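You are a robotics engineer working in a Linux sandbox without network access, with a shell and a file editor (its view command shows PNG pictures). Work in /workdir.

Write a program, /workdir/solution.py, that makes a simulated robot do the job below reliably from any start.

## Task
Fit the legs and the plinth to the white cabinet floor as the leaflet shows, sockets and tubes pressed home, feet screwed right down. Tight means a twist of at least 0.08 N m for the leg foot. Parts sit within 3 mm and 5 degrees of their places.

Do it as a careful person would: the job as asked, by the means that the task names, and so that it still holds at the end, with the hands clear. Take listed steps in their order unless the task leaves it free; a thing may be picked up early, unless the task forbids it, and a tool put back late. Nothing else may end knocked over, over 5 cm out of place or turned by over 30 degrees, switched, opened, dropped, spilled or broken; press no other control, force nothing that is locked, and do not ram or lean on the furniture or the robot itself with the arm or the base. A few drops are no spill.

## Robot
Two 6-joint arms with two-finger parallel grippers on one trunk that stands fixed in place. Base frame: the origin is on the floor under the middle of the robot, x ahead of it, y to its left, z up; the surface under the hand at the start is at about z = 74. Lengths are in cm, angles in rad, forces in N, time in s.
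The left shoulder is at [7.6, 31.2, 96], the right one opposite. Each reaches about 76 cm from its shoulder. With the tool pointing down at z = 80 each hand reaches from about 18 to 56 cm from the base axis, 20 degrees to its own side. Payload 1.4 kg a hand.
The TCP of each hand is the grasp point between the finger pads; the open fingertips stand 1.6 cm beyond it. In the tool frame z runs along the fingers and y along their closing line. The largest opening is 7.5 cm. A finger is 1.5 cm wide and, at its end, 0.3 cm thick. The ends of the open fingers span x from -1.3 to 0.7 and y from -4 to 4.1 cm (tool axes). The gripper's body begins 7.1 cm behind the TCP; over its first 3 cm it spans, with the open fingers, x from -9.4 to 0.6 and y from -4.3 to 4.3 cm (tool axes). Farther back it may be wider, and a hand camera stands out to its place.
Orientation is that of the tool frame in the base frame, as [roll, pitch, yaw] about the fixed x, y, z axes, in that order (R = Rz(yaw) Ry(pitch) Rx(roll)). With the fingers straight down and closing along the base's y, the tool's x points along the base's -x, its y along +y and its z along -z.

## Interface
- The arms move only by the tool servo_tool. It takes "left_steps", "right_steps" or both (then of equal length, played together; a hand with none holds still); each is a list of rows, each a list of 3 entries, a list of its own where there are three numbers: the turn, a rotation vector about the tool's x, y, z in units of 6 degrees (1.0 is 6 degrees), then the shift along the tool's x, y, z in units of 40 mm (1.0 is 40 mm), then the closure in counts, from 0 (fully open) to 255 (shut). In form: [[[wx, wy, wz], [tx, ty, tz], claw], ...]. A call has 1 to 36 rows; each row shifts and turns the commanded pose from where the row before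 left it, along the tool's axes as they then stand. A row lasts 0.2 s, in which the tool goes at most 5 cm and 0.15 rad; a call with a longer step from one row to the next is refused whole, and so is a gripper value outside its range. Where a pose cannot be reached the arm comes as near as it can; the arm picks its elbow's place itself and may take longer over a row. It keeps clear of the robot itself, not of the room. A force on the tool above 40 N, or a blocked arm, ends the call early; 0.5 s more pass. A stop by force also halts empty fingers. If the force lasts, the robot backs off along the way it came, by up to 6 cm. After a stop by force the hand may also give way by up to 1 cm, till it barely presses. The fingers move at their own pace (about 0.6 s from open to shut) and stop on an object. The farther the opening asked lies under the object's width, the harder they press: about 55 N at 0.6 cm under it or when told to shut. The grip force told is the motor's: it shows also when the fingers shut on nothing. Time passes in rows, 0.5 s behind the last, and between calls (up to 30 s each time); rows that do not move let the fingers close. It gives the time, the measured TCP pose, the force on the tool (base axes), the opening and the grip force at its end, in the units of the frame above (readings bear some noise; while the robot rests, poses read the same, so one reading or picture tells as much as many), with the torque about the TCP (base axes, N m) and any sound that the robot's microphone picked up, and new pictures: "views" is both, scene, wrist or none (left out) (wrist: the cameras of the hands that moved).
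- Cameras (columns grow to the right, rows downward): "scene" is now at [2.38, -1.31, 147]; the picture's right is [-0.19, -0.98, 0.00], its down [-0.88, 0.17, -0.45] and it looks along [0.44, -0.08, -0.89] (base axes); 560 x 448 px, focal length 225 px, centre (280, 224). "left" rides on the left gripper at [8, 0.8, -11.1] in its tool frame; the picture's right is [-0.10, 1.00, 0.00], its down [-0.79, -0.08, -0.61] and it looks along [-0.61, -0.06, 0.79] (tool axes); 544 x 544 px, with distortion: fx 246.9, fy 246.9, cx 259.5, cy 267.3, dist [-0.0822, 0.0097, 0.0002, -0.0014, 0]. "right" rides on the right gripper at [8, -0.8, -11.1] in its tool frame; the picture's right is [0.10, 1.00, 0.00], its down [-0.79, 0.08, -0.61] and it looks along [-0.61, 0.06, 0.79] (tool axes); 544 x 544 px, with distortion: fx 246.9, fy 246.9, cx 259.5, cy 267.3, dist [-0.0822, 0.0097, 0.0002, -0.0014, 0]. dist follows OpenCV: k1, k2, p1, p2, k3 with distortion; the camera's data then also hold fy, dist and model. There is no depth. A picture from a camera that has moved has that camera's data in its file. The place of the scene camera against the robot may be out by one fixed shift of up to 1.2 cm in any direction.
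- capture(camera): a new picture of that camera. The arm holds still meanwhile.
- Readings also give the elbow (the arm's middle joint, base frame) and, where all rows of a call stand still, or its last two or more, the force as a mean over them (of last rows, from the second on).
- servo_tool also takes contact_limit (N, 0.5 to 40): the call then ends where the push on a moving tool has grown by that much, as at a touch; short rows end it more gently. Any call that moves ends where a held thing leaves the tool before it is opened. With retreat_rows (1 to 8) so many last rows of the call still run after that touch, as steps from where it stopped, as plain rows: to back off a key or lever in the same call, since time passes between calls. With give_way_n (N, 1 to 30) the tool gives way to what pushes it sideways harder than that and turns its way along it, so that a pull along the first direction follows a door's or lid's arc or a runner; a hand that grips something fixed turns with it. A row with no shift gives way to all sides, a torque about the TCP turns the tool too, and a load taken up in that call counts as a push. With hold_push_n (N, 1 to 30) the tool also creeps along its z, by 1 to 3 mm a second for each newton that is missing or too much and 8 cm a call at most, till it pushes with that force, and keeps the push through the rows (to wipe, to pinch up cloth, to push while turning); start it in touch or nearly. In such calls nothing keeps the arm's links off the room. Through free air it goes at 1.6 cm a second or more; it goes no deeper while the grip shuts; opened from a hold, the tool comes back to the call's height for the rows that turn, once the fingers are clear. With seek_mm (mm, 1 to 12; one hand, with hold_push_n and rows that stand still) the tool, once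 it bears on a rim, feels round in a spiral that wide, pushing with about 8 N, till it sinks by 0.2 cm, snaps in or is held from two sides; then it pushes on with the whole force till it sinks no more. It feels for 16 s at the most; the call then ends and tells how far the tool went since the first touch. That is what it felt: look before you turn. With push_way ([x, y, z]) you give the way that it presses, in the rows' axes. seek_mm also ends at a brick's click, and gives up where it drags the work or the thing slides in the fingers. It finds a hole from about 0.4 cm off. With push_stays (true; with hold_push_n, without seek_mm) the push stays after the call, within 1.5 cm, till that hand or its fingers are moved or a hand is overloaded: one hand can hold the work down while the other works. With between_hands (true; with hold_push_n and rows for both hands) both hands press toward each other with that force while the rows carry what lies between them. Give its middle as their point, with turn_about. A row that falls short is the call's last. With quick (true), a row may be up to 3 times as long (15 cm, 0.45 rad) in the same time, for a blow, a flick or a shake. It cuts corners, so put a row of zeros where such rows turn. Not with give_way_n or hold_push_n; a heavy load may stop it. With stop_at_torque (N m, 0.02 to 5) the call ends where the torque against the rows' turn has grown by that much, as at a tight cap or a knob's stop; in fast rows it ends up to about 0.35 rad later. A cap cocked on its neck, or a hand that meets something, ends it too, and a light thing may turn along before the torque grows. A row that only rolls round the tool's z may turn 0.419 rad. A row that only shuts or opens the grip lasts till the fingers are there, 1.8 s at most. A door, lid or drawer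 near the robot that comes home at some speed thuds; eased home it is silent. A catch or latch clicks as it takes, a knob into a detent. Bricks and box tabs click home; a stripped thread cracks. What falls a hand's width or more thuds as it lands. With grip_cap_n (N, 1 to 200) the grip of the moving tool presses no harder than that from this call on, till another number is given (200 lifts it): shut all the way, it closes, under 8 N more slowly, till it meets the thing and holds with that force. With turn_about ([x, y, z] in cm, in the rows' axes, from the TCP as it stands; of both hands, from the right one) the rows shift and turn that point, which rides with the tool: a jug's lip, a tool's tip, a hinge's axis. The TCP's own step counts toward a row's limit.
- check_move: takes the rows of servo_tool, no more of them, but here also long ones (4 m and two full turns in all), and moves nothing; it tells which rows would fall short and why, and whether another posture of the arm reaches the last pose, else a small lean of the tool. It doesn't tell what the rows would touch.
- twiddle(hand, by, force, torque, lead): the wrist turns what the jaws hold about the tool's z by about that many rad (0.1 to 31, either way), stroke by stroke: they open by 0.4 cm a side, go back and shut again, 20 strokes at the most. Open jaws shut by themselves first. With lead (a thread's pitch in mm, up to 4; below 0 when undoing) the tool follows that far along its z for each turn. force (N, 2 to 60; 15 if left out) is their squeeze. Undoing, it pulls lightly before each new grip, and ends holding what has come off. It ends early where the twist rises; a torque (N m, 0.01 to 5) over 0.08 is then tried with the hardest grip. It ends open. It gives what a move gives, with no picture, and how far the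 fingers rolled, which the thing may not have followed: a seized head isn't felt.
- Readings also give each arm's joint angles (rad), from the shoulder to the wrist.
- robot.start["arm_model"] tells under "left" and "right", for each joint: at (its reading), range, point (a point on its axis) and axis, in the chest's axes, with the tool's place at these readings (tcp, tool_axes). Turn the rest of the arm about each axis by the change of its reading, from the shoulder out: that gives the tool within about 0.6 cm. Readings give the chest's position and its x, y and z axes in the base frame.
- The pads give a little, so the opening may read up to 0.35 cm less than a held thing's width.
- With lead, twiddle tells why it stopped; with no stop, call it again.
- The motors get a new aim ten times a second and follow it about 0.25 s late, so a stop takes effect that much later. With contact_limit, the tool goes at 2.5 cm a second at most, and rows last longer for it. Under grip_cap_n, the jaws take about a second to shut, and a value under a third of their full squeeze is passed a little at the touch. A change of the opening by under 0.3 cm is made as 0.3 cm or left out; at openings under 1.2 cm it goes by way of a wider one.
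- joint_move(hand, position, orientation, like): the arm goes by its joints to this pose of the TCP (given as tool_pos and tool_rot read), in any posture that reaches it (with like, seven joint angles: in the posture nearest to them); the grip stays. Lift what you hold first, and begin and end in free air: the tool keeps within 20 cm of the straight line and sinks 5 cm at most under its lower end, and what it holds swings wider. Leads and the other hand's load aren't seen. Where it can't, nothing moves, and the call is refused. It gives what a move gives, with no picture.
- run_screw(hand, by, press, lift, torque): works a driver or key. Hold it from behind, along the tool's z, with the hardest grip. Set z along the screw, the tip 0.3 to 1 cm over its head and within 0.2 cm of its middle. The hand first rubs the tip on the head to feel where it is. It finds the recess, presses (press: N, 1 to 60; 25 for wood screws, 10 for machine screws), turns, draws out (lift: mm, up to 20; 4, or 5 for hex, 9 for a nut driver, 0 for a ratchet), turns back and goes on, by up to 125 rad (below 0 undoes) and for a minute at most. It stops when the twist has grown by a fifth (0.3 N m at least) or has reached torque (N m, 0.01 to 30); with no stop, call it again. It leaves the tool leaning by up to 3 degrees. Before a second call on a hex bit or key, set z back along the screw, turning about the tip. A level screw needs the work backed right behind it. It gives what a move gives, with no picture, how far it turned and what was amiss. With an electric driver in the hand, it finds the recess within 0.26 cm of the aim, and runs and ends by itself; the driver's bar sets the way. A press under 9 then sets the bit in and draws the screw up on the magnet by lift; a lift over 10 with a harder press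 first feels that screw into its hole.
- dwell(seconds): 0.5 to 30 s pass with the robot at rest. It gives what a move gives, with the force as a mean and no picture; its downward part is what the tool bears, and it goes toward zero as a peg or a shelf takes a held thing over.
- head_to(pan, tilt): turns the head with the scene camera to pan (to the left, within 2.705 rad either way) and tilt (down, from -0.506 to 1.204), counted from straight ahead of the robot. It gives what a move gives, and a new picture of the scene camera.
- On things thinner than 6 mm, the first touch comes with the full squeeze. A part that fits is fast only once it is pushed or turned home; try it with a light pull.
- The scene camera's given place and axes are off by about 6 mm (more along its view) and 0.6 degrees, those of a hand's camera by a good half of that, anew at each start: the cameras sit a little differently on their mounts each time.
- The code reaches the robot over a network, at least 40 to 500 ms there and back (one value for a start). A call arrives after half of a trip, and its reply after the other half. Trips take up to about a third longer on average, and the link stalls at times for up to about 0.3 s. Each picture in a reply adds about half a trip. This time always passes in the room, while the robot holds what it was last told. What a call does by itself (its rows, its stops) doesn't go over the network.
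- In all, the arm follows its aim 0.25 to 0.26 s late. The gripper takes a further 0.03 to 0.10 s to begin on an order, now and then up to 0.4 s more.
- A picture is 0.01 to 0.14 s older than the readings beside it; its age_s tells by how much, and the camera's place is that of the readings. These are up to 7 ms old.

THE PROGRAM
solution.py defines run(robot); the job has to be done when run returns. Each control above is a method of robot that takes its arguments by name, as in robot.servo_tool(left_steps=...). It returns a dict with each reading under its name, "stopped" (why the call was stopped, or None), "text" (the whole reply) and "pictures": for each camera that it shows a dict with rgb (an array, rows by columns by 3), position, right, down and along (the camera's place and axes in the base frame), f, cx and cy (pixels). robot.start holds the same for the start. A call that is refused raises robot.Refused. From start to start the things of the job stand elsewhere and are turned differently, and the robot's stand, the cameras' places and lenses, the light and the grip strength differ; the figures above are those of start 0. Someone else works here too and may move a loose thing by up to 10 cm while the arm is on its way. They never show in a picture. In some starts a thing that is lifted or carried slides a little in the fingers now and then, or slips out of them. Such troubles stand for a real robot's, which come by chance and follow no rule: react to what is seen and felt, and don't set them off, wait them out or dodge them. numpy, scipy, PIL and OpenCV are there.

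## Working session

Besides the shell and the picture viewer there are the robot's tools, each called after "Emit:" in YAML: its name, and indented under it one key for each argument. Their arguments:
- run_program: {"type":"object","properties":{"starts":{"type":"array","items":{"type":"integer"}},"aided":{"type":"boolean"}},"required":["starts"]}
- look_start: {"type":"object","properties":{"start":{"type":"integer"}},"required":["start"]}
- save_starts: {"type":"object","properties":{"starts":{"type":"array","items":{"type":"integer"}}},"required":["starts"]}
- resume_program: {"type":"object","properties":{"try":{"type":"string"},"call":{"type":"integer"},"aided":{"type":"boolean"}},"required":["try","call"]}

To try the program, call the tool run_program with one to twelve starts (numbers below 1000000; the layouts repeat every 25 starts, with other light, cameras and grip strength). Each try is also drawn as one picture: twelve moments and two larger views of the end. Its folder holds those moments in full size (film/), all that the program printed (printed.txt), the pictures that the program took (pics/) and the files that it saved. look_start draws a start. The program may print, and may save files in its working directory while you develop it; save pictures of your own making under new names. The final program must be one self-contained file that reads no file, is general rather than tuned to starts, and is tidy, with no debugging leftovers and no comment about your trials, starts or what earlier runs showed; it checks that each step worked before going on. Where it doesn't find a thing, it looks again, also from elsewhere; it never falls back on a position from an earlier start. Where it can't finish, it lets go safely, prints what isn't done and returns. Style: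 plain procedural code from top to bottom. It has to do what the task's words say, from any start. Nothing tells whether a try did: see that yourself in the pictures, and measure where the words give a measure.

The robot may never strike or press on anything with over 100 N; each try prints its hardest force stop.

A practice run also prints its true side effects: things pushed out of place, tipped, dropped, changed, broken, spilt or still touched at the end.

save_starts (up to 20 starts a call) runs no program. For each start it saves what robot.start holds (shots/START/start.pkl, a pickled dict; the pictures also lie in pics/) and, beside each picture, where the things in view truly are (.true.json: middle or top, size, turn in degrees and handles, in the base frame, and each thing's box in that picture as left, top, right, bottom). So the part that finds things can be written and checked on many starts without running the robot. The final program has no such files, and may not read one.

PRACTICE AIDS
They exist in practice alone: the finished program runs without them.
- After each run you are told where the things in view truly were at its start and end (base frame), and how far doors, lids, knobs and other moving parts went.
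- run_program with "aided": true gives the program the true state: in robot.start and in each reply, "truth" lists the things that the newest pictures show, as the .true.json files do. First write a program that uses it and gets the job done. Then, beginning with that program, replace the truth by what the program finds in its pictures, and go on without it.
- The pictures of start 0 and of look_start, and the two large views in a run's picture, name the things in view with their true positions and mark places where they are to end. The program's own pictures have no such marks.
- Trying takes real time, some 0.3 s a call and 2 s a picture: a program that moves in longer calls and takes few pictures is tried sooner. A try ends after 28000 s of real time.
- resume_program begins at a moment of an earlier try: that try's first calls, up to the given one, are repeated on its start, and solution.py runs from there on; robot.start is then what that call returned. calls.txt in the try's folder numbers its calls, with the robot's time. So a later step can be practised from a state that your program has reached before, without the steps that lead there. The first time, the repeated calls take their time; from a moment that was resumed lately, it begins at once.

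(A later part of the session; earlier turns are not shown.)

```bash
cd /workdir; ls; wc -l src/*.py
```

```text
build.py
cal.py
cal2.py
cal3.py
det.py
ed.py
exp
mock.py
mont.py
mouth.txt
off.py
pics
plot.py
poses.pkl
runs
s1.txt
s2.txt
sg.py
shapes.pkl
shots
show.py
shp.py
shp2.py
simplan.py
solution.py
src
src_bak4
src_bak5
start0
t.py
v
zv.py
   86 src/a_head.py
  137 src/b_arm.py
  156 src/c_motion.py
  182 src/d_parts.py
  191 src/e_camera.py
  104 src/f_fit.py
  290 src/g_find.py
  189 src/h_plan.py
  192 src/i_look.py
   98 src/j_hand.py
  174 src/k_job.py
  117 src/l_plinth.py
   34 src/z_run.py
 1950 total
```

```bash
cd /workdir; cat src/a_head.py src/b_arm.py src/c_motion.py
```

```text
"""Fit four legs and the plinth to the cabinet floor, in the order of the leaflet.

Lengths are in cm, angles in rad, forces in N. Poses are 4 x 4 matrices in the work
frame: its origin is on the table under the middle of the cabinet floor, x points to
the plinth's side and z up.
"""
from itertools import product
from types import SimpleNamespace

import cv2
import numpy as np
from numpy.lib.stride_tricks import sliding_window_view
from numpy.linalg import inv, norm
from scipy.spatial.transform import Rotation

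DEG = np.pi / 180
X, Y, Z = np.eye(3)

class Record(SimpleNamespace):
    """Named values; a record equals only itself."""
    __eq__, __ne__, __hash__ = object.__eq__, object.__ne__, object.__hash__


job = Record()


class Setback(Exception):
    """A step did not work out; look again and start it anew."""


# ---------------------------------------------------------------- geometry

def unit(v):
    return v / np.maximum(norm(v, axis=-1, keepdims=True), 1e-9)


def shift(v):
    v = np.asarray(v, float)
    T = np.zeros(v.shape[:-1] + (4, 4)) + np.eye(4)
    T[..., :3, 3] = v
    return T


def turn(axis, angle=1.0):
    w = np.asarray(axis, float) * np.asarray(angle, float)[..., None]
    T = shift(w * 0)
    T[..., :3, :3] = Rotation.from_rotvec(w.reshape(-1, 3)).as_matrix().reshape(w.shape + (3,))
    return T


def frame(x, y, z, origin):
    T = shift(origin)
    u, _, vt = np.linalg.svd(np.stack([x, y, z], -1))
    T[..., :3, :3] = u @ vt
    return T


def apply(T, points):
    return points @ np.swapaxes(T[..., :3, :3], -1, -2) + T[..., None, :3, 3]


def spot(T, point=(0, 0, 0)):
    return T[..., :3, :3] @ np.asarray(point, float) + T[..., :3, 3]


def nudged(T, step):
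    """T shifted by step[:3] and turned about its own origin by step[3:], in outer axes."""
    moved = turn(step[..., 3:]) @ T
    moved[..., :3, 3] = T[..., :3, 3] + step[..., :3]
    return moved


def step_to(A, B):
    """The step that nudges A onto B."""
    return np.r_[spot(B) - spot(A), Rotation.from_matrix(B[:3, :3] @ A[:3, :3].T).as_rotvec()]


def lean(T):
    return np.arccos(np.clip(T[..., 2, 2], -1, 1))


def jacobian(function, x, h=1e-4):
    y = function(x)
    return y, np.stack([(function(x + d) - y) / h for d in np.eye(len(x)) * h], -1)


# ---------------------------------------------------------------- the arm's model

LINKS = np.array([[2, 0, 0], [0, 0, 26.4], [24.5, 0, 6], [7.4, 0, 0], [0, 0, 0], [16.63, 0, -4.4]])
AXES = np.array([Z, Y, Y, Y, Z, X])
FLANGE = turn(Y, 90 * DEG)
DOWN = turn(Y, 180 * DEG)
LOWEST = np.array([-2.0, -1.5, -1.24, -1.52, -1.5, -2.04])
HIGHEST = np.array([2.0, 2.04, 1.46, 1.52, 1.5, 2.04])
STIFFNESS = np.array([80, 80, 80, 10, 10, 10])                 # N m / rad
FRICTION = np.array([6, 8, 8, 18, 17, 14]) * 1e-3              # lag of a moving joint, rad
LOAD_FRICTION = np.array([2, 2, 2, 8, 8, 8]) * 1e-3            # and its growth, rad / N m
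DAMPING = np.array([0.05, 0.05, 0.05, 0.15, 0.12, 0.1])        # s
RUN_UP = np.array([15, 12, 12, 25, 25, 25]) * 1e-3             # travel that takes up a joint's play, rad
MOST_LEAD = 0.33                                               # of a command over its joint, rad
MASSES = np.array([0, 1.47, 0.98, 0.47, 0.4, 0.7])
ROW_TIME = 0.2

# What is learnt anew in each job: joint zeros, pose of the shoulder, pose of the camera on
# its mount, and the flex (per N m) and backlash of the joints.
ERROR_MEAN = np.r_[np.zeros(10), -0.9, np.zeros(7), 0, .04, .04, .35, .3, 0, .19, .09, 0, .03, .12, .06] * DEG
ERROR_SPREAD = np.r_[np.array([.5, .5, .5, 3, 3, 3]) * DEG, 2, 2, 1, np.array([.3, .4, 1]) * DEG, .25, .25, .25,
                     np.array([.3, .3, .3, .01, .01, .02, .1, .1, .01, .04, .04, .04, .04, .04, .04]) * DEG]
ERROR_DRIFT = np.r_[np.zeros(6), 0.02, 0.02, 0.005, np.zeros(21)]


def joint_frames(q):
    """The frames of the six joints and of the tool, from the shoulder."""
    frames, T = [], np.eye(4)
    turns = turn(AXES, q)
    for j in range(6):
        frames.append(T @ turns[..., j, :, :])
        T = frames[-1] @ shift(LINKS[j])
    return np.stack(frames + [T @ FLANGE], -3)


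def joint_angles(T):
    """Joint angles for tool poses given from the shoulder; nan where out of reach."""
    wrist = spot(T, [-4.4, 0, -16.63])
    swing = np.arctan2(wrist[..., 1], wrist[..., 0])
    M = turn(Z, -swing) @ T @ FLANGE.T
    pitch = np.arctan2(-M[..., 2, 0], M[..., 0, 0])
    out = norm(wrist[..., :2], axis=-1) - 2 - 7.4 * np.cos(pitch)
    up = wrist[..., 2] + 7.4 * np.sin(pitch)
    upper, fore = norm(LINKS[1]), norm(LINKS[2])
    cosine = (out ** 2 + up ** 2 - upper ** 2 - fore ** 2) / (2 * upper * fore)
    bend = np.arccos(np.where(abs(cosine) <= 1, cosine, np.nan))
    shoulder = np.arctan2(out, up) - np.arctan2(fore * np.sin(bend), upper + fore * np.cos(bend))
    elbow = bend - np.arctan2(LINKS[2, 0], LINKS[2, 2])
    return np.stack([swing, shoulder, elbow, pitch - shoulder - elbow,
                     np.arcsin(np.clip(M[..., 1, 0], -1, 1)),
                     np.arctan2(-M[..., 1, 2], M[..., 1, 1])], -1)


def joint_rates(q, point=(0, 0, 0)):
    """How a point of the tool shifts, and the tool turns, with each joint (6 x 6)."""
    frames = joint_frames(q)
    axes = np.einsum("jab,jb->ja", frames[:6, :3, :3], AXES)
    return np.c_[np.cross(axes, spot(frames[6], point) - spot(frames[:6])), axes].T


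def weight_torque(q):
    frames = joint_frames(q)
    origins = spot(frames)
    middles = (origins[:6] + origins[1:]) / 2
    middles[4:] = origins[4] + np.outer([2, 8], frames[6, :3, 2])
    axes = np.einsum("jab,jb->ja", frames[:6, :3, :3], AXES)
    levers = np.array([MASSES[j:] @ (middles[j:] - origins[j]) for j in range(6)])
    return np.sum(np.cross(levers, -0.0981 * Z) * axes, 1)


def shoulder_pose(arm, errors=None):
    return nudged(arm.shoulder, (arm.errors if errors is None else errors)[6:12])


def tool_pose(arm, q=None):
    return shoulder_pose(arm) @ joint_frames(arm.q if q is None else q)[..., 6, :, :]


def posture(arm, T, margin=0.05):
    """The arm's true joint angles for tool poses; nan where it can't take them."""
    q = joint_angles(inv(shoulder_pose(arm)) @ T)
    motor = q - arm.errors[:6]
    within = np.all((motor > LOWEST + margin) & (motor < HIGHEST - margin), -1)
    return np.where(within[..., None], q, np.nan)


def true_angles(arm, errors):
    torque = weight_torque(arm.motor) - arm.effort
    drag = 0.35 * arm.way + 0.65 * np.tanh((arm.command - arm.motor) / 0.005)
    return arm.motor + errors[:6] + errors[18:24] * torque - errors[24:] * drag


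def camera_pose(arm, errors):
    tool = shoulder_pose(arm, errors) @ joint_frames(true_angles(arm, errors))[6]
    return tool @ nudged(arm.mount, errors[12:18])


def read_pose(reply, hand):
    T = shift(reply[hand + "_tool_pos"])
    T[:3, :3] = Rotation.from_euler("xyz", reply[hand + "_tool_rot"]).as_matrix()
    return T


def given_camera(picture):
    return frame(picture["right"], picture["down"], picture["along"], picture["position"])


def read_arm(arm, reply):
    """Take over a reply's readings; the tool's pose is told more finely than the joints."""
    a = reply[arm.name + "_joint angles"]
    motor = np.array([-arm.side * a[0], a[1], a[3] - np.pi / 2, a[4],
                      arm.side * (a[5] - np.pi / 2), -arm.side * a[6]])
    weights = np.array([100, 100, 100, 2000, 2000, 2000])
    miss = step_to(joint_frames(motor)[6], inv(arm.root) @ read_pose(reply, arm.name)) * weights
    rates = joint_rates(motor) * weights[:, None]
    motor += np.linalg.solve(rates.T @ rates + 1e6 * np.eye(6), rates.T @ miss)
    if arm.motor is not None:
        arm.way = np.clip(arm.way + (motor - arm.motor) / 0.0025, -1, 1)
    arm.motor = motor
    arm.q = true_angles(arm, arm.errors)
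    arm.opening = reply[arm.name + "_gripper_width"]
    arm.reply = reply


def make_arm(name, side):
    start = job.robot.start
    arm = Record(
        name=name, side=side, root=shift([6, 30 * side, 96]), shoulder=shift([6, 30 * side, 96]),
        mount=inv(read_pose(start, name)) @ given_camera(start["pictures"][name]),
        errors=ERROR_MEAN.copy(), doubt=np.diag(ERROR_SPREAD ** 2), lag=np.zeros((2, 6)),
        motor=None, command=0, way=np.zeros(6), effort=np.zeros(6), thrust=0, claw=0, load=None, grip=None)
    read_arm(arm, start)
    arm.command = arm.motor.copy()
    arm.q = true_angles(arm, arm.errors)
    return arm


# ---------------------------------------------------------------- driving the joints

def closure(opening):
    return int(np.clip(round(255 * (1 - opening / 7.5)), 0, 255))


def command_rows(arm, commands):
    """servo_tool's rows for a run of motor commands; long steps are split up."""
    rows, last = [], arm.command
    for command in commands:
        pieces = 1
        while True:
            between = np.linspace(last, command, pieces + 1)
            poses = joint_frames(between)[:, 6]
            steps = inv(poses[:-1]) @ poses[1:]
            turns = Rotation.from_matrix(steps[:, :3, :3]).as_rotvec()
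            if norm(turns, axis=1).max() < 0.145 and norm(spot(steps), axis=1).max() < 4.8:
                break
            pieces += 1
        for w, t, q in zip(turns, spot(steps), between[1:]):
            rows.append(([(w / (6 * DEG)).tolist(), (t / 4).tolist(), arm.claw], q))
        last = command
    return rows


def take_up_command(arm):
    """After a stop the commanded pose is unknown: set it to where the tool is."""
    arm.command = np.clip(arm.motor, LOWEST, HIGHEST)
    T = arm.root @ joint_frames(arm.command)[6]
    arm.effort = np.zeros(6)
    try:
        read_arm(arm, job.robot.joint_move(
            hand=arm.name, position=spot(T).tolist(), like=arm.reply[arm.name + "_joint angles"],
            orientation=Rotation.from_matrix(T[:3, :3]).as_euler("xyz").tolist()))
    except job.robot.Refused:
        pass


def play(moves, picture=False):
    """Send each of these arms its run of motor commands; the runs are played together."""
    runs = {arm: command_rows(arm, np.clip(commands, LOWEST, HIGHEST)) for arm, commands in moves.items()}
    count = max(map(len, runs.values()))
    for arm, rows in runs.items():
        rows += [([[0, 0, 0], [0, 0, 0], arm.claw], rows[-1][1])] * (count - len(rows))
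    for end in range(36, count + 36, 36):
        steps = {arm.name + "_steps": [row for row, _ in rows[end - 36:end]] for arm, rows in runs.items()}
        reply = job.robot.servo_tool(**steps, views="wrist" if picture and end >= count else "none",
                                     grip_cap_n=job.squeeze)
        job.heard += str(reply.get("heard") or "")
        for arm, rows in runs.items():
            arm.command = rows[:end][-1][1]
            read_arm(arm, reply)
            trace(arm, rows[end - 36:end])  #D
        if reply["stopped"] or "out of reach" in reply["text"]:
            for arm in runs:
                take_up_command(arm)
            raise Setback(f"a move was stopped: {reply['stopped'] or 'out of reach'}")


def send(arm, commands, picture=False):
    play({arm: commands}, picture)


def motor_command(arm, q, way, effort):
    """The command that brings the joints to q, moving them this way against their friction."""
    torque = weight_torque(q) - effort
    lag = FRICTION + LOAD_FRICTION * abs(torque) + np.where(way > 0, arm.lag[0], arm.lag[1])
    return q - arm.errors[:6] - arm.errors[18:24] * torque + way * (lag + arm.errors[24:]) + effort / STIFFNESS


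def effort_for(arm, q, force, point=(0, 0, 1)):
    """Joint torques that bear the load and press down at a point of the tool, as far as they may."""
    effort = (arm.thrust - force * Z) @ shoulder_pose(arm)[:3, :3] @ joint_rates(q, point)[:3] / 100
    effort /= max(abs(effort / STIFFNESS).max() / MOST_LEAD, 1)
    if arm.load:
        effort += joint_rates(q, spot(arm.grip, arm.load.kind.middle))[2] * arm.load.kind.weight / 100
    return effort


def path_commands(arm, path, rest, press=0):
    """Motor commands for a run of postures, and how far each joint goes at last without turning back."""
    commands, last, run = [], arm.q, np.zeros(6)
    for q in list(path) + [path[-1]] * rest:
        step = (q - last) * (abs(q - last) > 1e-4)
        last, run = q, np.where(step * run < 0, step, run + step)
        arm.effort = effort_for(arm, q, press)
        commands.append(motor_command(arm, q, np.sign(run), arm.effort) + DAMPING * step / ROW_TIME)
    return np.array(commands), run


def follow(arm, path, rest=2, picture=False, press=0):
    """Go along a run of postures, one a row: through free air, or pressing down."""
    commands, run = path_commands(arm, path, rest, press)
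    send(arm, commands, picture)
    if rest >= 2 and not press:
        short = np.clip((path[-1] - arm.q) * np.sign(run), -0.01, 0.01)
        telling = (abs(run) > 0.008) | (short > 0)
        arm.lag = np.clip(arm.lag + 0.5 * short * telling * np.array([run > 0, run < 0]), -0.02, 0.02)


def eased(rows):
    """Shares of a way, row by row, that start and end gently."""
    t = np.arange(1, rows + 1) / rows
    return t * t * (3 - 2 * t)


def straight_path(arm, goal, rows):
    start = tool_pose(arm)
    path = posture(arm, nudged(start, np.outer(eased(rows), step_to(start, goal))), 0.0)
    if np.isnan(path[-1]).any():
        raise Setback("a pose is out of reach")
    return path[~np.isnan(path).any(1)]


def upward_path(arm, rise):
    """Straight up by this much, or as far as the arm reaches."""
    poses = shift(np.outer(eased(int(rise / 1.2) + 2) * rise, Z)) @ tool_pose(arm)
    path = np.vstack([arm.q, posture(arm, poses, -0.03)])
    return path[~np.isnan(path[:, 0])]


def land(arm, goal, beyond):
    """Come down exactly on a tool pose, and aim this far below it.

    The hand halts just above, with every joint on its way there, to see how far they lag.
    """
    q, above = posture(arm, shift(np.outer([0, 1.2], Z)) @ goal, 0)
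    if np.isnan(q + above).any():
        raise Setback("a pose is out of reach")
    way = np.where(q < above, -1, 1)
    run_up = way * np.maximum(RUN_UP - abs(q - above), 0)
    approach = q - np.outer([1, 0.85, 0.65, 0.5, 0.45], q - above) - np.outer([1, 0.8, 0.5, 0.33, 0.25], run_up)
    for _ in range(2):
        hop = upward_path(arm, max(goal[2, 3] + 1 - tool_pose(arm)[2, 3], 0))
        shares = eased(int(norm(spot(tool_pose(arm, hop[-1])) - spot(goal) - Z) / 0.8) + 2)
        follow(arm, np.vstack([hop[2:], hop[-1] + np.outer(shares, approach[0] - hop[-1]), approach]))
        if np.all((arm.q - q) * way < 0.15 * RUN_UP):
            break
    heights = np.r_[0.4, 0.3, np.arange(0.15, -beyond, -0.3), -beyond]
    path = posture(arm, shift(np.outer(heights, Z)) @ goal, -0.05)
    send(arm, path[~np.isnan(path[:, 0])] + arm.command - arm.q)


def swing_path(start, goal):
    poses = joint_frames(np.linspace(start, goal, 9))[:, 6]
    steps = np.array([step_to(a, b) for a, b in zip(poses, poses[1:])])
    rows = int(8 * max(norm(steps[:, :3], axis=1).max() / 4.0, norm(steps[:, 3:], axis=1).max() / 0.125)) + 3
    speeds = np.minimum(np.minimum(np.arange(1, rows + 1), np.arange(rows, 0, -1) - 0.3), 3)
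    return start + np.outer(np.cumsum(speeds) / speeds.sum(), goal - start)


def set_fingers(arm, opening, rows=2, picture=False):
    arm.claw = closure(opening)
    send(arm, [arm.command] * rows, picture)
```

```bash
cd /workdir; cat src/d_parts.py src/h_plan.py
```

```text
# ---------------------------------------------------------------- shapes
# A shape is a table of upright prisms: middle (3), half sizes (3), corner radius, bore radius.

def rod(radius, bottom, top, bore=0.0, x=0.0, y=0.0):
    return [x, y, (bottom + top) / 2, radius, radius, (top - bottom) / 2, radius, bore]


def box(xs, ys, zs, corner=0.0):
    spans = np.array([xs, ys, zs], float)
    return [*spans.mean(1), *abs(spans[:, 1] - spans[:, 0]) / 2, corner, 0.0]


def distance(shape, points):
    """Signed distance of points from a shape."""
    x, y, z = (abs(points[..., k, None] - shape[:, k]) for k in range(3))
    u, v = x - shape[:, 3] + shape[:, 6], y - shape[:, 4] + shape[:, 6]
    side = np.where((u > 0) & (v > 0), np.sqrt(u * u + v * v), np.maximum(u, v)) - shape[:, 6]
    if shape[:, 7].any():
        side = np.where(shape[:, 7] > 0, np.maximum(side, shape[:, 7] - np.sqrt(x * x + y * y)), side)
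    up = z - shape[:, 5]
    return np.where((side > 0) & (up > 0), np.sqrt(side * side + up * up), np.maximum(side, up)).min(-1)


def blocked(shape, points, eye):
    """Which of the lines from points to the eye pass through the shape."""
    start = points[:, None] - shape[:, :3]
    way = unit(eye - points)[:, None] + 1e-9
    walls = (np.array([-1, 1])[:, None, None, None] * (shape[:, 3:6] - 0.02) - start) / way
    enter = np.maximum(walls.min(0).max(-1), 0)
    leave = np.minimum(walls.max(0).min(-1), norm(eye - points, axis=1)[:, None])
    flat = np.sum(way[..., :2] ** 2, -1)
    nearest = -np.sum(start[..., :2] * way[..., :2], -1) / flat
    beside = np.sum(start[..., :2] ** 2, -1) - nearest ** 2 * flat

    def length_within(radius):
        half = np.sqrt(np.maximum(radius ** 2 - beside, 0) / flat)
        return np.maximum(np.minimum(leave, nearest + half) - np.maximum(enter, nearest - half), 0)

    outer = norm(shape[:, 3:5] - shape[:, 6:7], axis=1) + shape[:, 6] - 0.02
    rounded = (shape[:, 6] > 0) & (shape[:, 6] < shape[:, 3])
    return (length_within(outer - 0.15 * rounded) - length_within(shape[:, 7] + 0.02) > 0.03).any(1)


def ticks(low, high, gap):
    count = max(int(round(abs(high - low) / gap)), 1)
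    return low + (np.arange(count) + 0.5) * (high - low) / count


def sharp_edges(shape, gap):
    """Points and directions (6) along the outer edges of a shape."""
    edges = []
    for index, (x, y, z, a, b, h, corner, bore) in enumerate(shape):
        rim, own = [], []
        for sign in (-1, 1):
            if corner < a:
                rim += [[t, sign * b, 1, 0] for t in ticks(corner - a, a - corner, gap)]
                rim += [[sign * a, t, 0, 1] for t in ticks(corner - b, b - corner, gap)]
            if corner == 0:
                own += [[x + sign * a, y + s * b, t, 0, 0, 1] for s in (-1, 1) for t in ticks(z - h, z + h, gap)]
        for radius, u, v in ((corner, a - corner, b - corner), (bore, 0, 0)):
            for angle in ticks(0, 2 * np.pi, gap / radius) if radius else ():
                c, s = np.cos(angle), np.sin(angle)
                rim.append([np.sign(c) * u + radius * c, np.sign(s) * v + radius * s, -s, c])
        own = np.array(own + [[x + u, y + v, level, c, s, 0] for u, v, c, s in rim for level in (z - h, z + h)])
        others = np.delete(shape, index, 0)
        edges.append(own[distance(others, own[:, :3]) > 0.01] if len(others) else own)
    return np.vstack(edges)


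def outline(kind, eye):
    """The edges and contours of a part that an eye sees, in the part's own frame."""
    edges = [kind.edges]
    for x, y, z, a, _, h, corner, _ in kind.shape:
        away = np.hypot(eye[0] - x, eye[1] - y)
        if corner == a < away:
            levels = ticks(z - h, z + h, kind.gap)
            for angle in np.arctan2(eye[1] - y, eye[0] - x) + np.array([-1, 1]) * np.arccos(a / away):
                edges.append([x + a * np.cos(angle), y + a * np.sin(angle), 0, 0, 0, 1]
                             + np.outer(levels, [0, 0, 1, 0, 0, 0]))
    edges = np.vstack(edges)
    return edges[~blocked(kind.shape, edges[:, :3], eye)]


def rims(prism, bore=False):
    """Points round the lower and the upper rim of a prism, or of its bore."""
    angles = ticks(0, 2 * np.pi, np.pi / 8)
    ways = np.c_[np.cos(angles), np.sin(angles), 0 * angles]
    rim = prism[7] * ways if bore else np.sign(ways) * (prism[3:6] - prism[6]) + prism[6] * ways
    return prism[:3] + np.array([rim - prism[5] * Z, rim + prism[5] * Z])


def make_kind(name, pieces, gap=0.25, rough=0.0, **facts):
    """gap: the spacing of the points along its edges; rough: how far its true edges stray from them."""
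    shape = np.array(pieces, float)
    low, high = (shape[:, :3] - shape[:, 3:6]).min(0), (shape[:, :3] + shape[:, 3:6]).max(0)
    return Record(name=name, shape=shape, gap=gap, rough=rough, edges=sharp_edges(shape, gap), low=low, high=high,
                  middle=(low + high) / 2, size=norm(high - low) / 2, height=high[2], **facts)


# ---------------------------------------------------------------- the parts and the bench

TABLE_HEIGHT = 74.0
FLOOR_TOP = 1.8
FLOOR_HALF = np.array([13.0, 15.0])
LEGS = np.array([[5.2, -10.5, 0], [5.2, 10.5, 0], [-8.5, -10.5, 0], [-8.5, 10.5, 0]])
PEGS = [(x, y) for x in (-2.1, 2.1) for y in (-2.1, 2.1)]
HOLES = np.array([leg + [x, y, FLOOR_TOP] for leg in LEGS for x, y in PEGS])
HOLE_RADIUS = 0.4
PITCH = 0.3


def pinches(heights, depth):
    """Tool poses that pinch a round part across its axis, from all sides and at all slants."""
    height, around, slant = (a.ravel() for a in np.meshgrid(heights, np.arange(24) * 15, np.arange(36) * 10))
    return (shift(np.outer(height, Z)) @ turn(Z, around * DEG) @ turn(Y, slant * DEG)
            @ shift([0.1 + 0.4 * depth, 0, depth - 0.85]))


def edge_grips():
    """Tool poses that take the plinth by its upper edge."""
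    along, slant, height = (a.ravel() for a in np.meshgrid(np.arange(-6, 7), np.arange(-50, 51, 5), [7.5, 8.5]))
    poses = shift(np.outer(along, Y) + np.outer(height, Z) + 0.8 * X) @ turn(X, slant * DEG)
    return np.concatenate([poses @ turn(Z, side * 90 * DEG) @ DOWN for side in (-1, 1)])


# home: height of a part's underside once it is fitted; entry: how far above that it first
# meets its seat; lies: lean and roll of the ways it can lie; rests: how many of these are
# safe to put it down in; symmetry: like turns about its axis.
SOCKET = make_kind(
    "leg socket", [rod(2.05, 1.25, 3.05, 1.75), box((-2.9, 2.9), (-2.9, 2.9), (0.85, 1.25), 0.7)]
    + [rod(0.3, 0, 0.85, x=x, y=y) for x, y in PEGS],
    count=4, weight=0.3, width=4.1, grasps=pinches([2.35], 0), home=0.95, entry=0.85, symmetry=4,
    lies=[(0, 0), (62, 0), (117, 0), (180, 0)], rests=1)
TUBE = make_kind(
    "leg tube", [rod(1.6, 5.4, 8.4, 1.26), rod(1.6, 0.25, 5.4), rod(1.41, 0, 0.25)],
    count=4, weight=0.4, width=3.2, grasps=pinches([1.6, 4.2, 5.6, 7.0], 0.25), home=2.2, entry=1.8, symmetry=24,
    lies=[(0, 0), (90, 0), (180, 0)], rests=2)
CLIP = make_kind(
    "plinth clip", [rod(2.05, 0, 1.6, 1.65), box((1.9, 3.05), (-0.9, 0.9), (0, 0.4)),
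                    box((3.05, 3.35), (-1.3, 1.3), (0, 3.4))],
    count=2, weight=0.1, width=4.1, grasps=pinches([1.25], 0), home=4.0, entry=6.6, symmetry=1,
    lies=[(0, 0), (90, 0), (90, 76), (90, -76), (161, 0)], rests=1)
FOOT = make_kind(
    "leg foot", [rod(0.75, 0, 0.25), rod(1.0, 0.25, 2.2), rod(2.3, 2.2, 3.4)], rough=0.06,
    count=4, weight=0.3, width=4.7, grasps=pinches([2.8], 0.6), home=8.4, entry=2.2, symmetry=24,
    lies=[(58, 0), (0, 0), (180, 0)], rests=2)
PLINTH = make_kind(
    "plinth board", [box((0, 1.6), (-15, 15), (0, 9.8))]
    + [box((-0.7, 0), (y - 2.05, y + 2.05), (3.0, 5.2)) for y in (-10.5, 10.5)], gap=0.4,
    count=1, weight=3.0, width=1.6, grasps=edge_grips(), home=1.8, entry=2.65, symmetry=1, lies=[(0, 0)], rests=0)
SMALL_PARTS = [SOCKET, TUBE, CLIP, FOOT]
END_FOR_END = shift(TUBE.height * Z) @ DOWN

FLOOR = make_kind("cabinet floor", [box((-13, 13), (-15, 15), (0, FLOOR_TOP))], gap=2)
FLOOR_FACE = make_kind("floor's upper face", [box((-13, 13), (-15, 15), (FLOOR_TOP, FLOOR_TOP))], gap=0.8)
STOPS = make_kind("floor's stops", [box((9 * x, 15 * x), (11 * y, 17 * y), (0, 1.2))
                                    for x in (-1, 1) for y in (-1, 1)], gap=2)
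BLOCK = make_kind("block", [[x, y, 1.5, 3, 3, 1.5, 0, 1.2] for x in (-4, 4) for y in (-4, 4)]
                  + [box((-7, 7), (-1, 1), (0, 3)), box((-1, 1), (-7, 7), (0, 3))], gap=0.5, symmetry=4)
RACK = make_kind("rack", [box((x - 0.75, x + 0.75), (y - 0.75, y + 0.75), (0, 2.5))
                          for x in (-1.15, 2.75) for y in (-6, 6)])
LEAFLET = make_kind("leaflet", [box((0.68 * z, 19), (-21.5, 21.5), (max(z - 1.5, 0), z + 1.5))
                                for z in range(0, 28, 3)], gap=4, symmetry=1)
TRUNK = make_kind("robot's trunk", [box((-20, 17), (-43, 43), (86, 90.5))], gap=4)


def make_thing(kind, pose):
    """seat: the leg it sits on; fast: pressed or screwed home; mouth: how sure a tube's open end is."""
    return Record(kind=kind, pose=pose, seat=None, fast=False, mouth=0.0)


def resting(kind, lie=(0, 0), step=15):
    """The poses of a part that lies this way on a top, with its middle over the origin."""
    T = turn(Y, lie[0] * DEG) @ turn(Z, lie[1] * DEG) @ shift(-kind.middle)
    yaws = np.arange(0, 360 if lie[0] % 180 else 360 / kind.symmetry, step)
    return turn(Z, yaws * DEG) @ shift(-Z * apply(T, kind.edges[:, :3])[:, 2].min()) @ T


def middle(thing):
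    return spot(thing.pose, thing.kind.middle)


# ---------------------------------------------------------------- keeping clear

FINGER_BALLS = np.array([[x, r, z, r] for z, r, back, count in [
    (1.45, 0.15, -0.7, 3), (0.7, 0.22, -1.35, 3), (-0.2, 0.3, -2.1, 4), (-1.3, 0.45, -2.9, 4),
    (-2.6, 0.7, -3.8, 4), (-4.2, 1.0, -5.4, 4), (-5.8, 1.3, -8.2, 5)] for x in np.linspace(back, 0.6 - r, count)])
BODY_BALLS = np.array([[x, y, -7.6, 2.0] for x in np.linspace(-8, -0.8, 4) for y in np.linspace(-3.3, 3.3, 4)]
                      + [[-4.4, 0, z, 3.7] for z in (-11, -14, -17)]
                      + [[8.5, 0.8, -11.8, 2.6], [8.5, -0.8, -11.8, 2.6], [5, 0, -13, 2], [2, 0, -13, 2]])
ARM_BALLS = [(3, [7.4, 0, 4]), (3, [7.4, 0, 7]), (3, [0, 0, 0]), (3, [2, 0, 5]), (2, [17, 0, 6]), (2, [9, 0, 6])]


def gaps_to(things, points, radii):
    """The least distance of each set of balls from each thing, counted up to 4 cm."""
    gaps = np.full((len(things),) + points.shape[:-1], 4.0)
    for gap, thing in zip(gaps, things):
        near = norm(points - middle(thing), axis=-1) - radii < thing.kind.size + 4
        local = apply(inv(thing.pose), points[near])
        gap[near] = distance(thing.kind.shape, local) - np.broadcast_to(radii, near.shape)[near]
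    return np.minimum(gaps.min(-1), 4.0)


def arm_balls(arm, q, opening, loaded):
    """Middles and radii of balls that stand for the arm in each of these postures."""
    frames = shoulder_pose(arm) @ joint_frames(q)
    finger = FINGER_BALLS + [0, opening / 2, 0, 0]
    balls = np.vstack([finger, finger * [1, -1, 1, 1], BODY_BALLS])
    if loaded:
        points = arm.load.kind.edges[::5, :3]
        balls = np.vstack([balls, np.c_[apply(arm.grip, points), np.full(len(points), 0.1)]])
    links = [spot(frames[:, joint], point)[:, None] for joint, point in ARM_BALLS]
    points = np.concatenate([apply(frames[:, 6], balls[:, :3])] + links, 1)
    return points, np.r_[balls[:, 3], np.full(len(links), 3.7)]


def arm_gaps(arm, q, opening, things, loaded=False):
    return gaps_to(things, *arm_balls(arm, q, opening, loaded))


def raised(arm, q, height, back):
    """The posture with the tool lifted to a height and drawn back toward the shoulder."""
    T = tool_pose(arm, q)
    inward = unit((spot(arm.shoulder) - spot(T)) * [1, 1, 0])
    steps = [np.r_[inward * more + Z * max(height - T[2, 3], 0), np.cross(Z, inward) * slant * DEG]
             for slant in (0, 15, 30) for more in back + np.arange(0, 12, 2)]
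    postures = np.vstack([posture(arm, nudged(T, np.array(steps))), q])
    return postures[~np.isnan(postures[:, 0])][0]


def route(arm, goal):
    """Postures, row by row, that take the arm and its load to the goal clear of everything."""
    best = (-0.5, None)
    opening = max(arm.opening, 7.5 * (1 - arm.claw / 255))
    for height, back in [(0, 0), (10, 0), (14, 0), (18, 0), (22, 0), (14, 6), (22, 8), (28, 4), (28, 14)]:
        stops = [arm.q, raised(arm, arm.q, height, back), raised(arm, goal, height, back), goal]
        path = np.vstack([swing_path(a, b) for a, b in zip(stops, stops[1:]) if abs(a - b).max() > 1e-3] + [goal])
        gaps = arm_gaps(arm, path, opening, job.things + job.bench, bool(arm.load))
        places = spot(tool_pose(arm, path))
        wanted = np.minimum(*(gaps[:, [end]] + 0.2 * norm(places - places[end], axis=1) for end in (0, -1)))
        spare = np.min(gaps - np.minimum(wanted - 0.2, 2.0))
        if spare >= 0:
            return path
        best = max(best, (spare, path), key=lambda entry: entry[0])
    if best[1] is None:
        raise Setback("there is no clear way for the arm")
    return best[1]


def rest_posture(arm):
    return np.array([1.15 * arm.side, 0.2, -0.2, 1.3, 0, 0])


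def parked(arm):
    return abs(arm.q - rest_posture(arm)).max() < 0.15


def park(arm):
    if not parked(arm):
        follow(arm, route(arm, rest_posture(arm)), rest=0)


def travel(arm, goal, **options):
    """Take the tool to a pose, with the other arm out of the way."""
    q = posture(arm, goal, 0.01)
    if np.isnan(q).any():
        raise Setback("a pose is out of reach")
    for other in job.arms:
        if other is not arm:
            park(other)
    follow(arm, route(arm, q), **options)


# ---------------------------------------------------------------- choosing grasps

HOVER = 4.0
MOVE_COST = 4.0


def strain(arm, T, rise):
    """How awkward tool poses are that are come to from above; infinite where out of reach."""
    cost = (lean(T @ DOWN) / (45 * DEG)) ** 2 + (T[..., 2, 1] / 0.2) ** 2
    for lift in (0, rise):
        q = posture(arm, shift(np.multiply.outer(lift, Z)) @ T) - arm.errors[:6]
        spare = np.minimum(q - LOWEST, HIGHEST - q)
        cost = cost + 0.7 * np.sum(np.maximum(1 - spare / [0.3, 0.3, 0.5, 0.2, 0.3, 0.3], 0) ** 2, -1)
    return np.nan_to_num(cost, nan=np.inf)


def crowding(arm, T, opening, things):
    """How near the open hand comes to things at these poses; infinite where it touches."""
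    if not len(T):
        return 0.0
    gaps = arm_gaps(arm, posture(arm, T, 0), opening, things)
    return np.where(gaps.min(0) > 0.08, 3 * np.sum(np.maximum(1 - gaps, 0) ** 2, 0), np.inf)


def reach_costs(kind, places, rise):
    """The strain of every grasp at every place, by place, arm and grasp."""
    costs = np.full((len(places), 2, len(kind.grasps)), np.inf)
    upward = np.einsum("pa,gab->pgb", places[:, 2, :3], kind.grasps[:, :3, :3])
    p, g = np.nonzero((upward[..., 2] < -0.45) & (abs(upward[..., 1]) < 0.3))
    for a, arm in enumerate(job.arms):
        costs[p, a, g] = strain(arm, places[p] @ kind.grasps[g], rise)
    return costs


def way_stations(thing):
    """Poses in which a part may be put down on the way, to be taken anew."""
    others = [other for other in job.things if other is not thing]
    spots = np.array([[x, 0, FLOOR_TOP] for x in (-8, -1.5, 5)])
    spots = list(spots[gaps_to(others, spots[:, None] + Z, 4.0).min(0, initial=4) > 1.5])
    grid = plane_grid(np.arange(-14, 20, 2), np.arange(-56, 57, 2), 0).reshape(-1, 3)
    room = gaps_to(others + job.bench[1:], grid[:, None] + Z, 4.5).min(0)
    for arm in job.arms:
        merit = np.where(room > 0.5, room - 0.2 * norm(grid - spot(arm.shoulder, [38, 0, -22]), axis=1), -np.inf)
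        for _ in range(2):
            if merit.max() > -np.inf:
                spots.append(grid[merit.argmax()])
                merit[norm(grid - spots[-1], axis=1) < 8] = -np.inf
    rests = [pose for lie in thing.kind.lies[:thing.kind.rests] for pose in resting(thing.kind, lie, 30)]
    return np.array([shift(place) @ rest for place in spots for rest in rests]).reshape(-1, 4, 4)


def plan_carry(thing, goals):
    """The first move of the easiest way to bring a part to one of its goals, or None.

    A part that lies on its side may be taken askew: the closing fingers swing it round.
    """
    kind = thing.kind
    twists = np.array([0, -20, 20, -40, 40] if abs(thing.pose[2, 2]) < 0.7 else [0]) * DEG
    starts = shift(middle(thing)) @ turn(Z, twists) @ shift(-middle(thing)) @ thing.pose
    stations = way_stations(thing)
    places = np.concatenate([starts, goals, stations])
    role = np.repeat(["start", "goal", "station"], [len(starts), len(goals), len(stations)])
    costs = np.concatenate([reach_costs(kind, starts, HOVER), 2 * reach_costs(kind, goals, kind.entry + 2),
                            reach_costs(kind, stations, HOVER)])
    costs[:len(starts)] += (abs(twists) / (12 * DEG))[:, None, None]
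    sunk = spot(kind.grasps, [0, 0, 0.85])[:, 2] < min(kind.middle[2], 1.0) + (kind is TUBE) * 3
    costs[np.ix_(role == "goal", [0, 1], sunk)] = np.inf
    openings = np.full(len(places), kind.width + 2.0)
    openings[1:len(starts)] = 7.5
    others = [other for other in job.things if other is not thing] + job.bench
    checked = np.zeros(len(places), bool)
    while True:
        to_go = np.where(role == "goal", 0, np.inf)
        for _ in range(4):
            onward = costs + np.where(role == "start", np.inf, to_go)[:, None, None]
            total = costs + onward.min(0) + MOVE_COST
            to_go = np.where(role == "goal", 0, total.min((1, 2)))
        way, grasps = [to_go[:len(starts)].argmin()], []
        if np.isinf(to_go[way[0]]):
            return None
        while role[way[-1]] != "goal":
            grasps.append(np.unravel_index(total[way[-1]].argmin(), total.shape[1:]))
            way.append(onward[(slice(None),) + grasps[-1]].argmin())
        if checked[way].all():
            a, g = grasps[0]
            usable = (role == "goal") | checked & (role == "station")
            return Record(arm=job.arms[a], pick=places[way[0]] @ kind.grasps[g], grip=inv(kind.grasps[g]),
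                                   opening=openings[way[0]], cost=to_go[way[0]], moves=len(grasps),
                                   places=places[usable], to_go=to_go[usable])
        for p in (p for p in way if not checked[p]):
            checked[p] = True
            itself = make_thing(kind, thing.pose if role[p] == "start" else places[p])
            for arm, row in zip(job.arms, costs[p]):
                open_to = np.isfinite(row)
                if open_to.any():
                    row[open_to] += crowding(arm, places[p] @ kind.grasps[open_to], openings[p], others + [itself])
```

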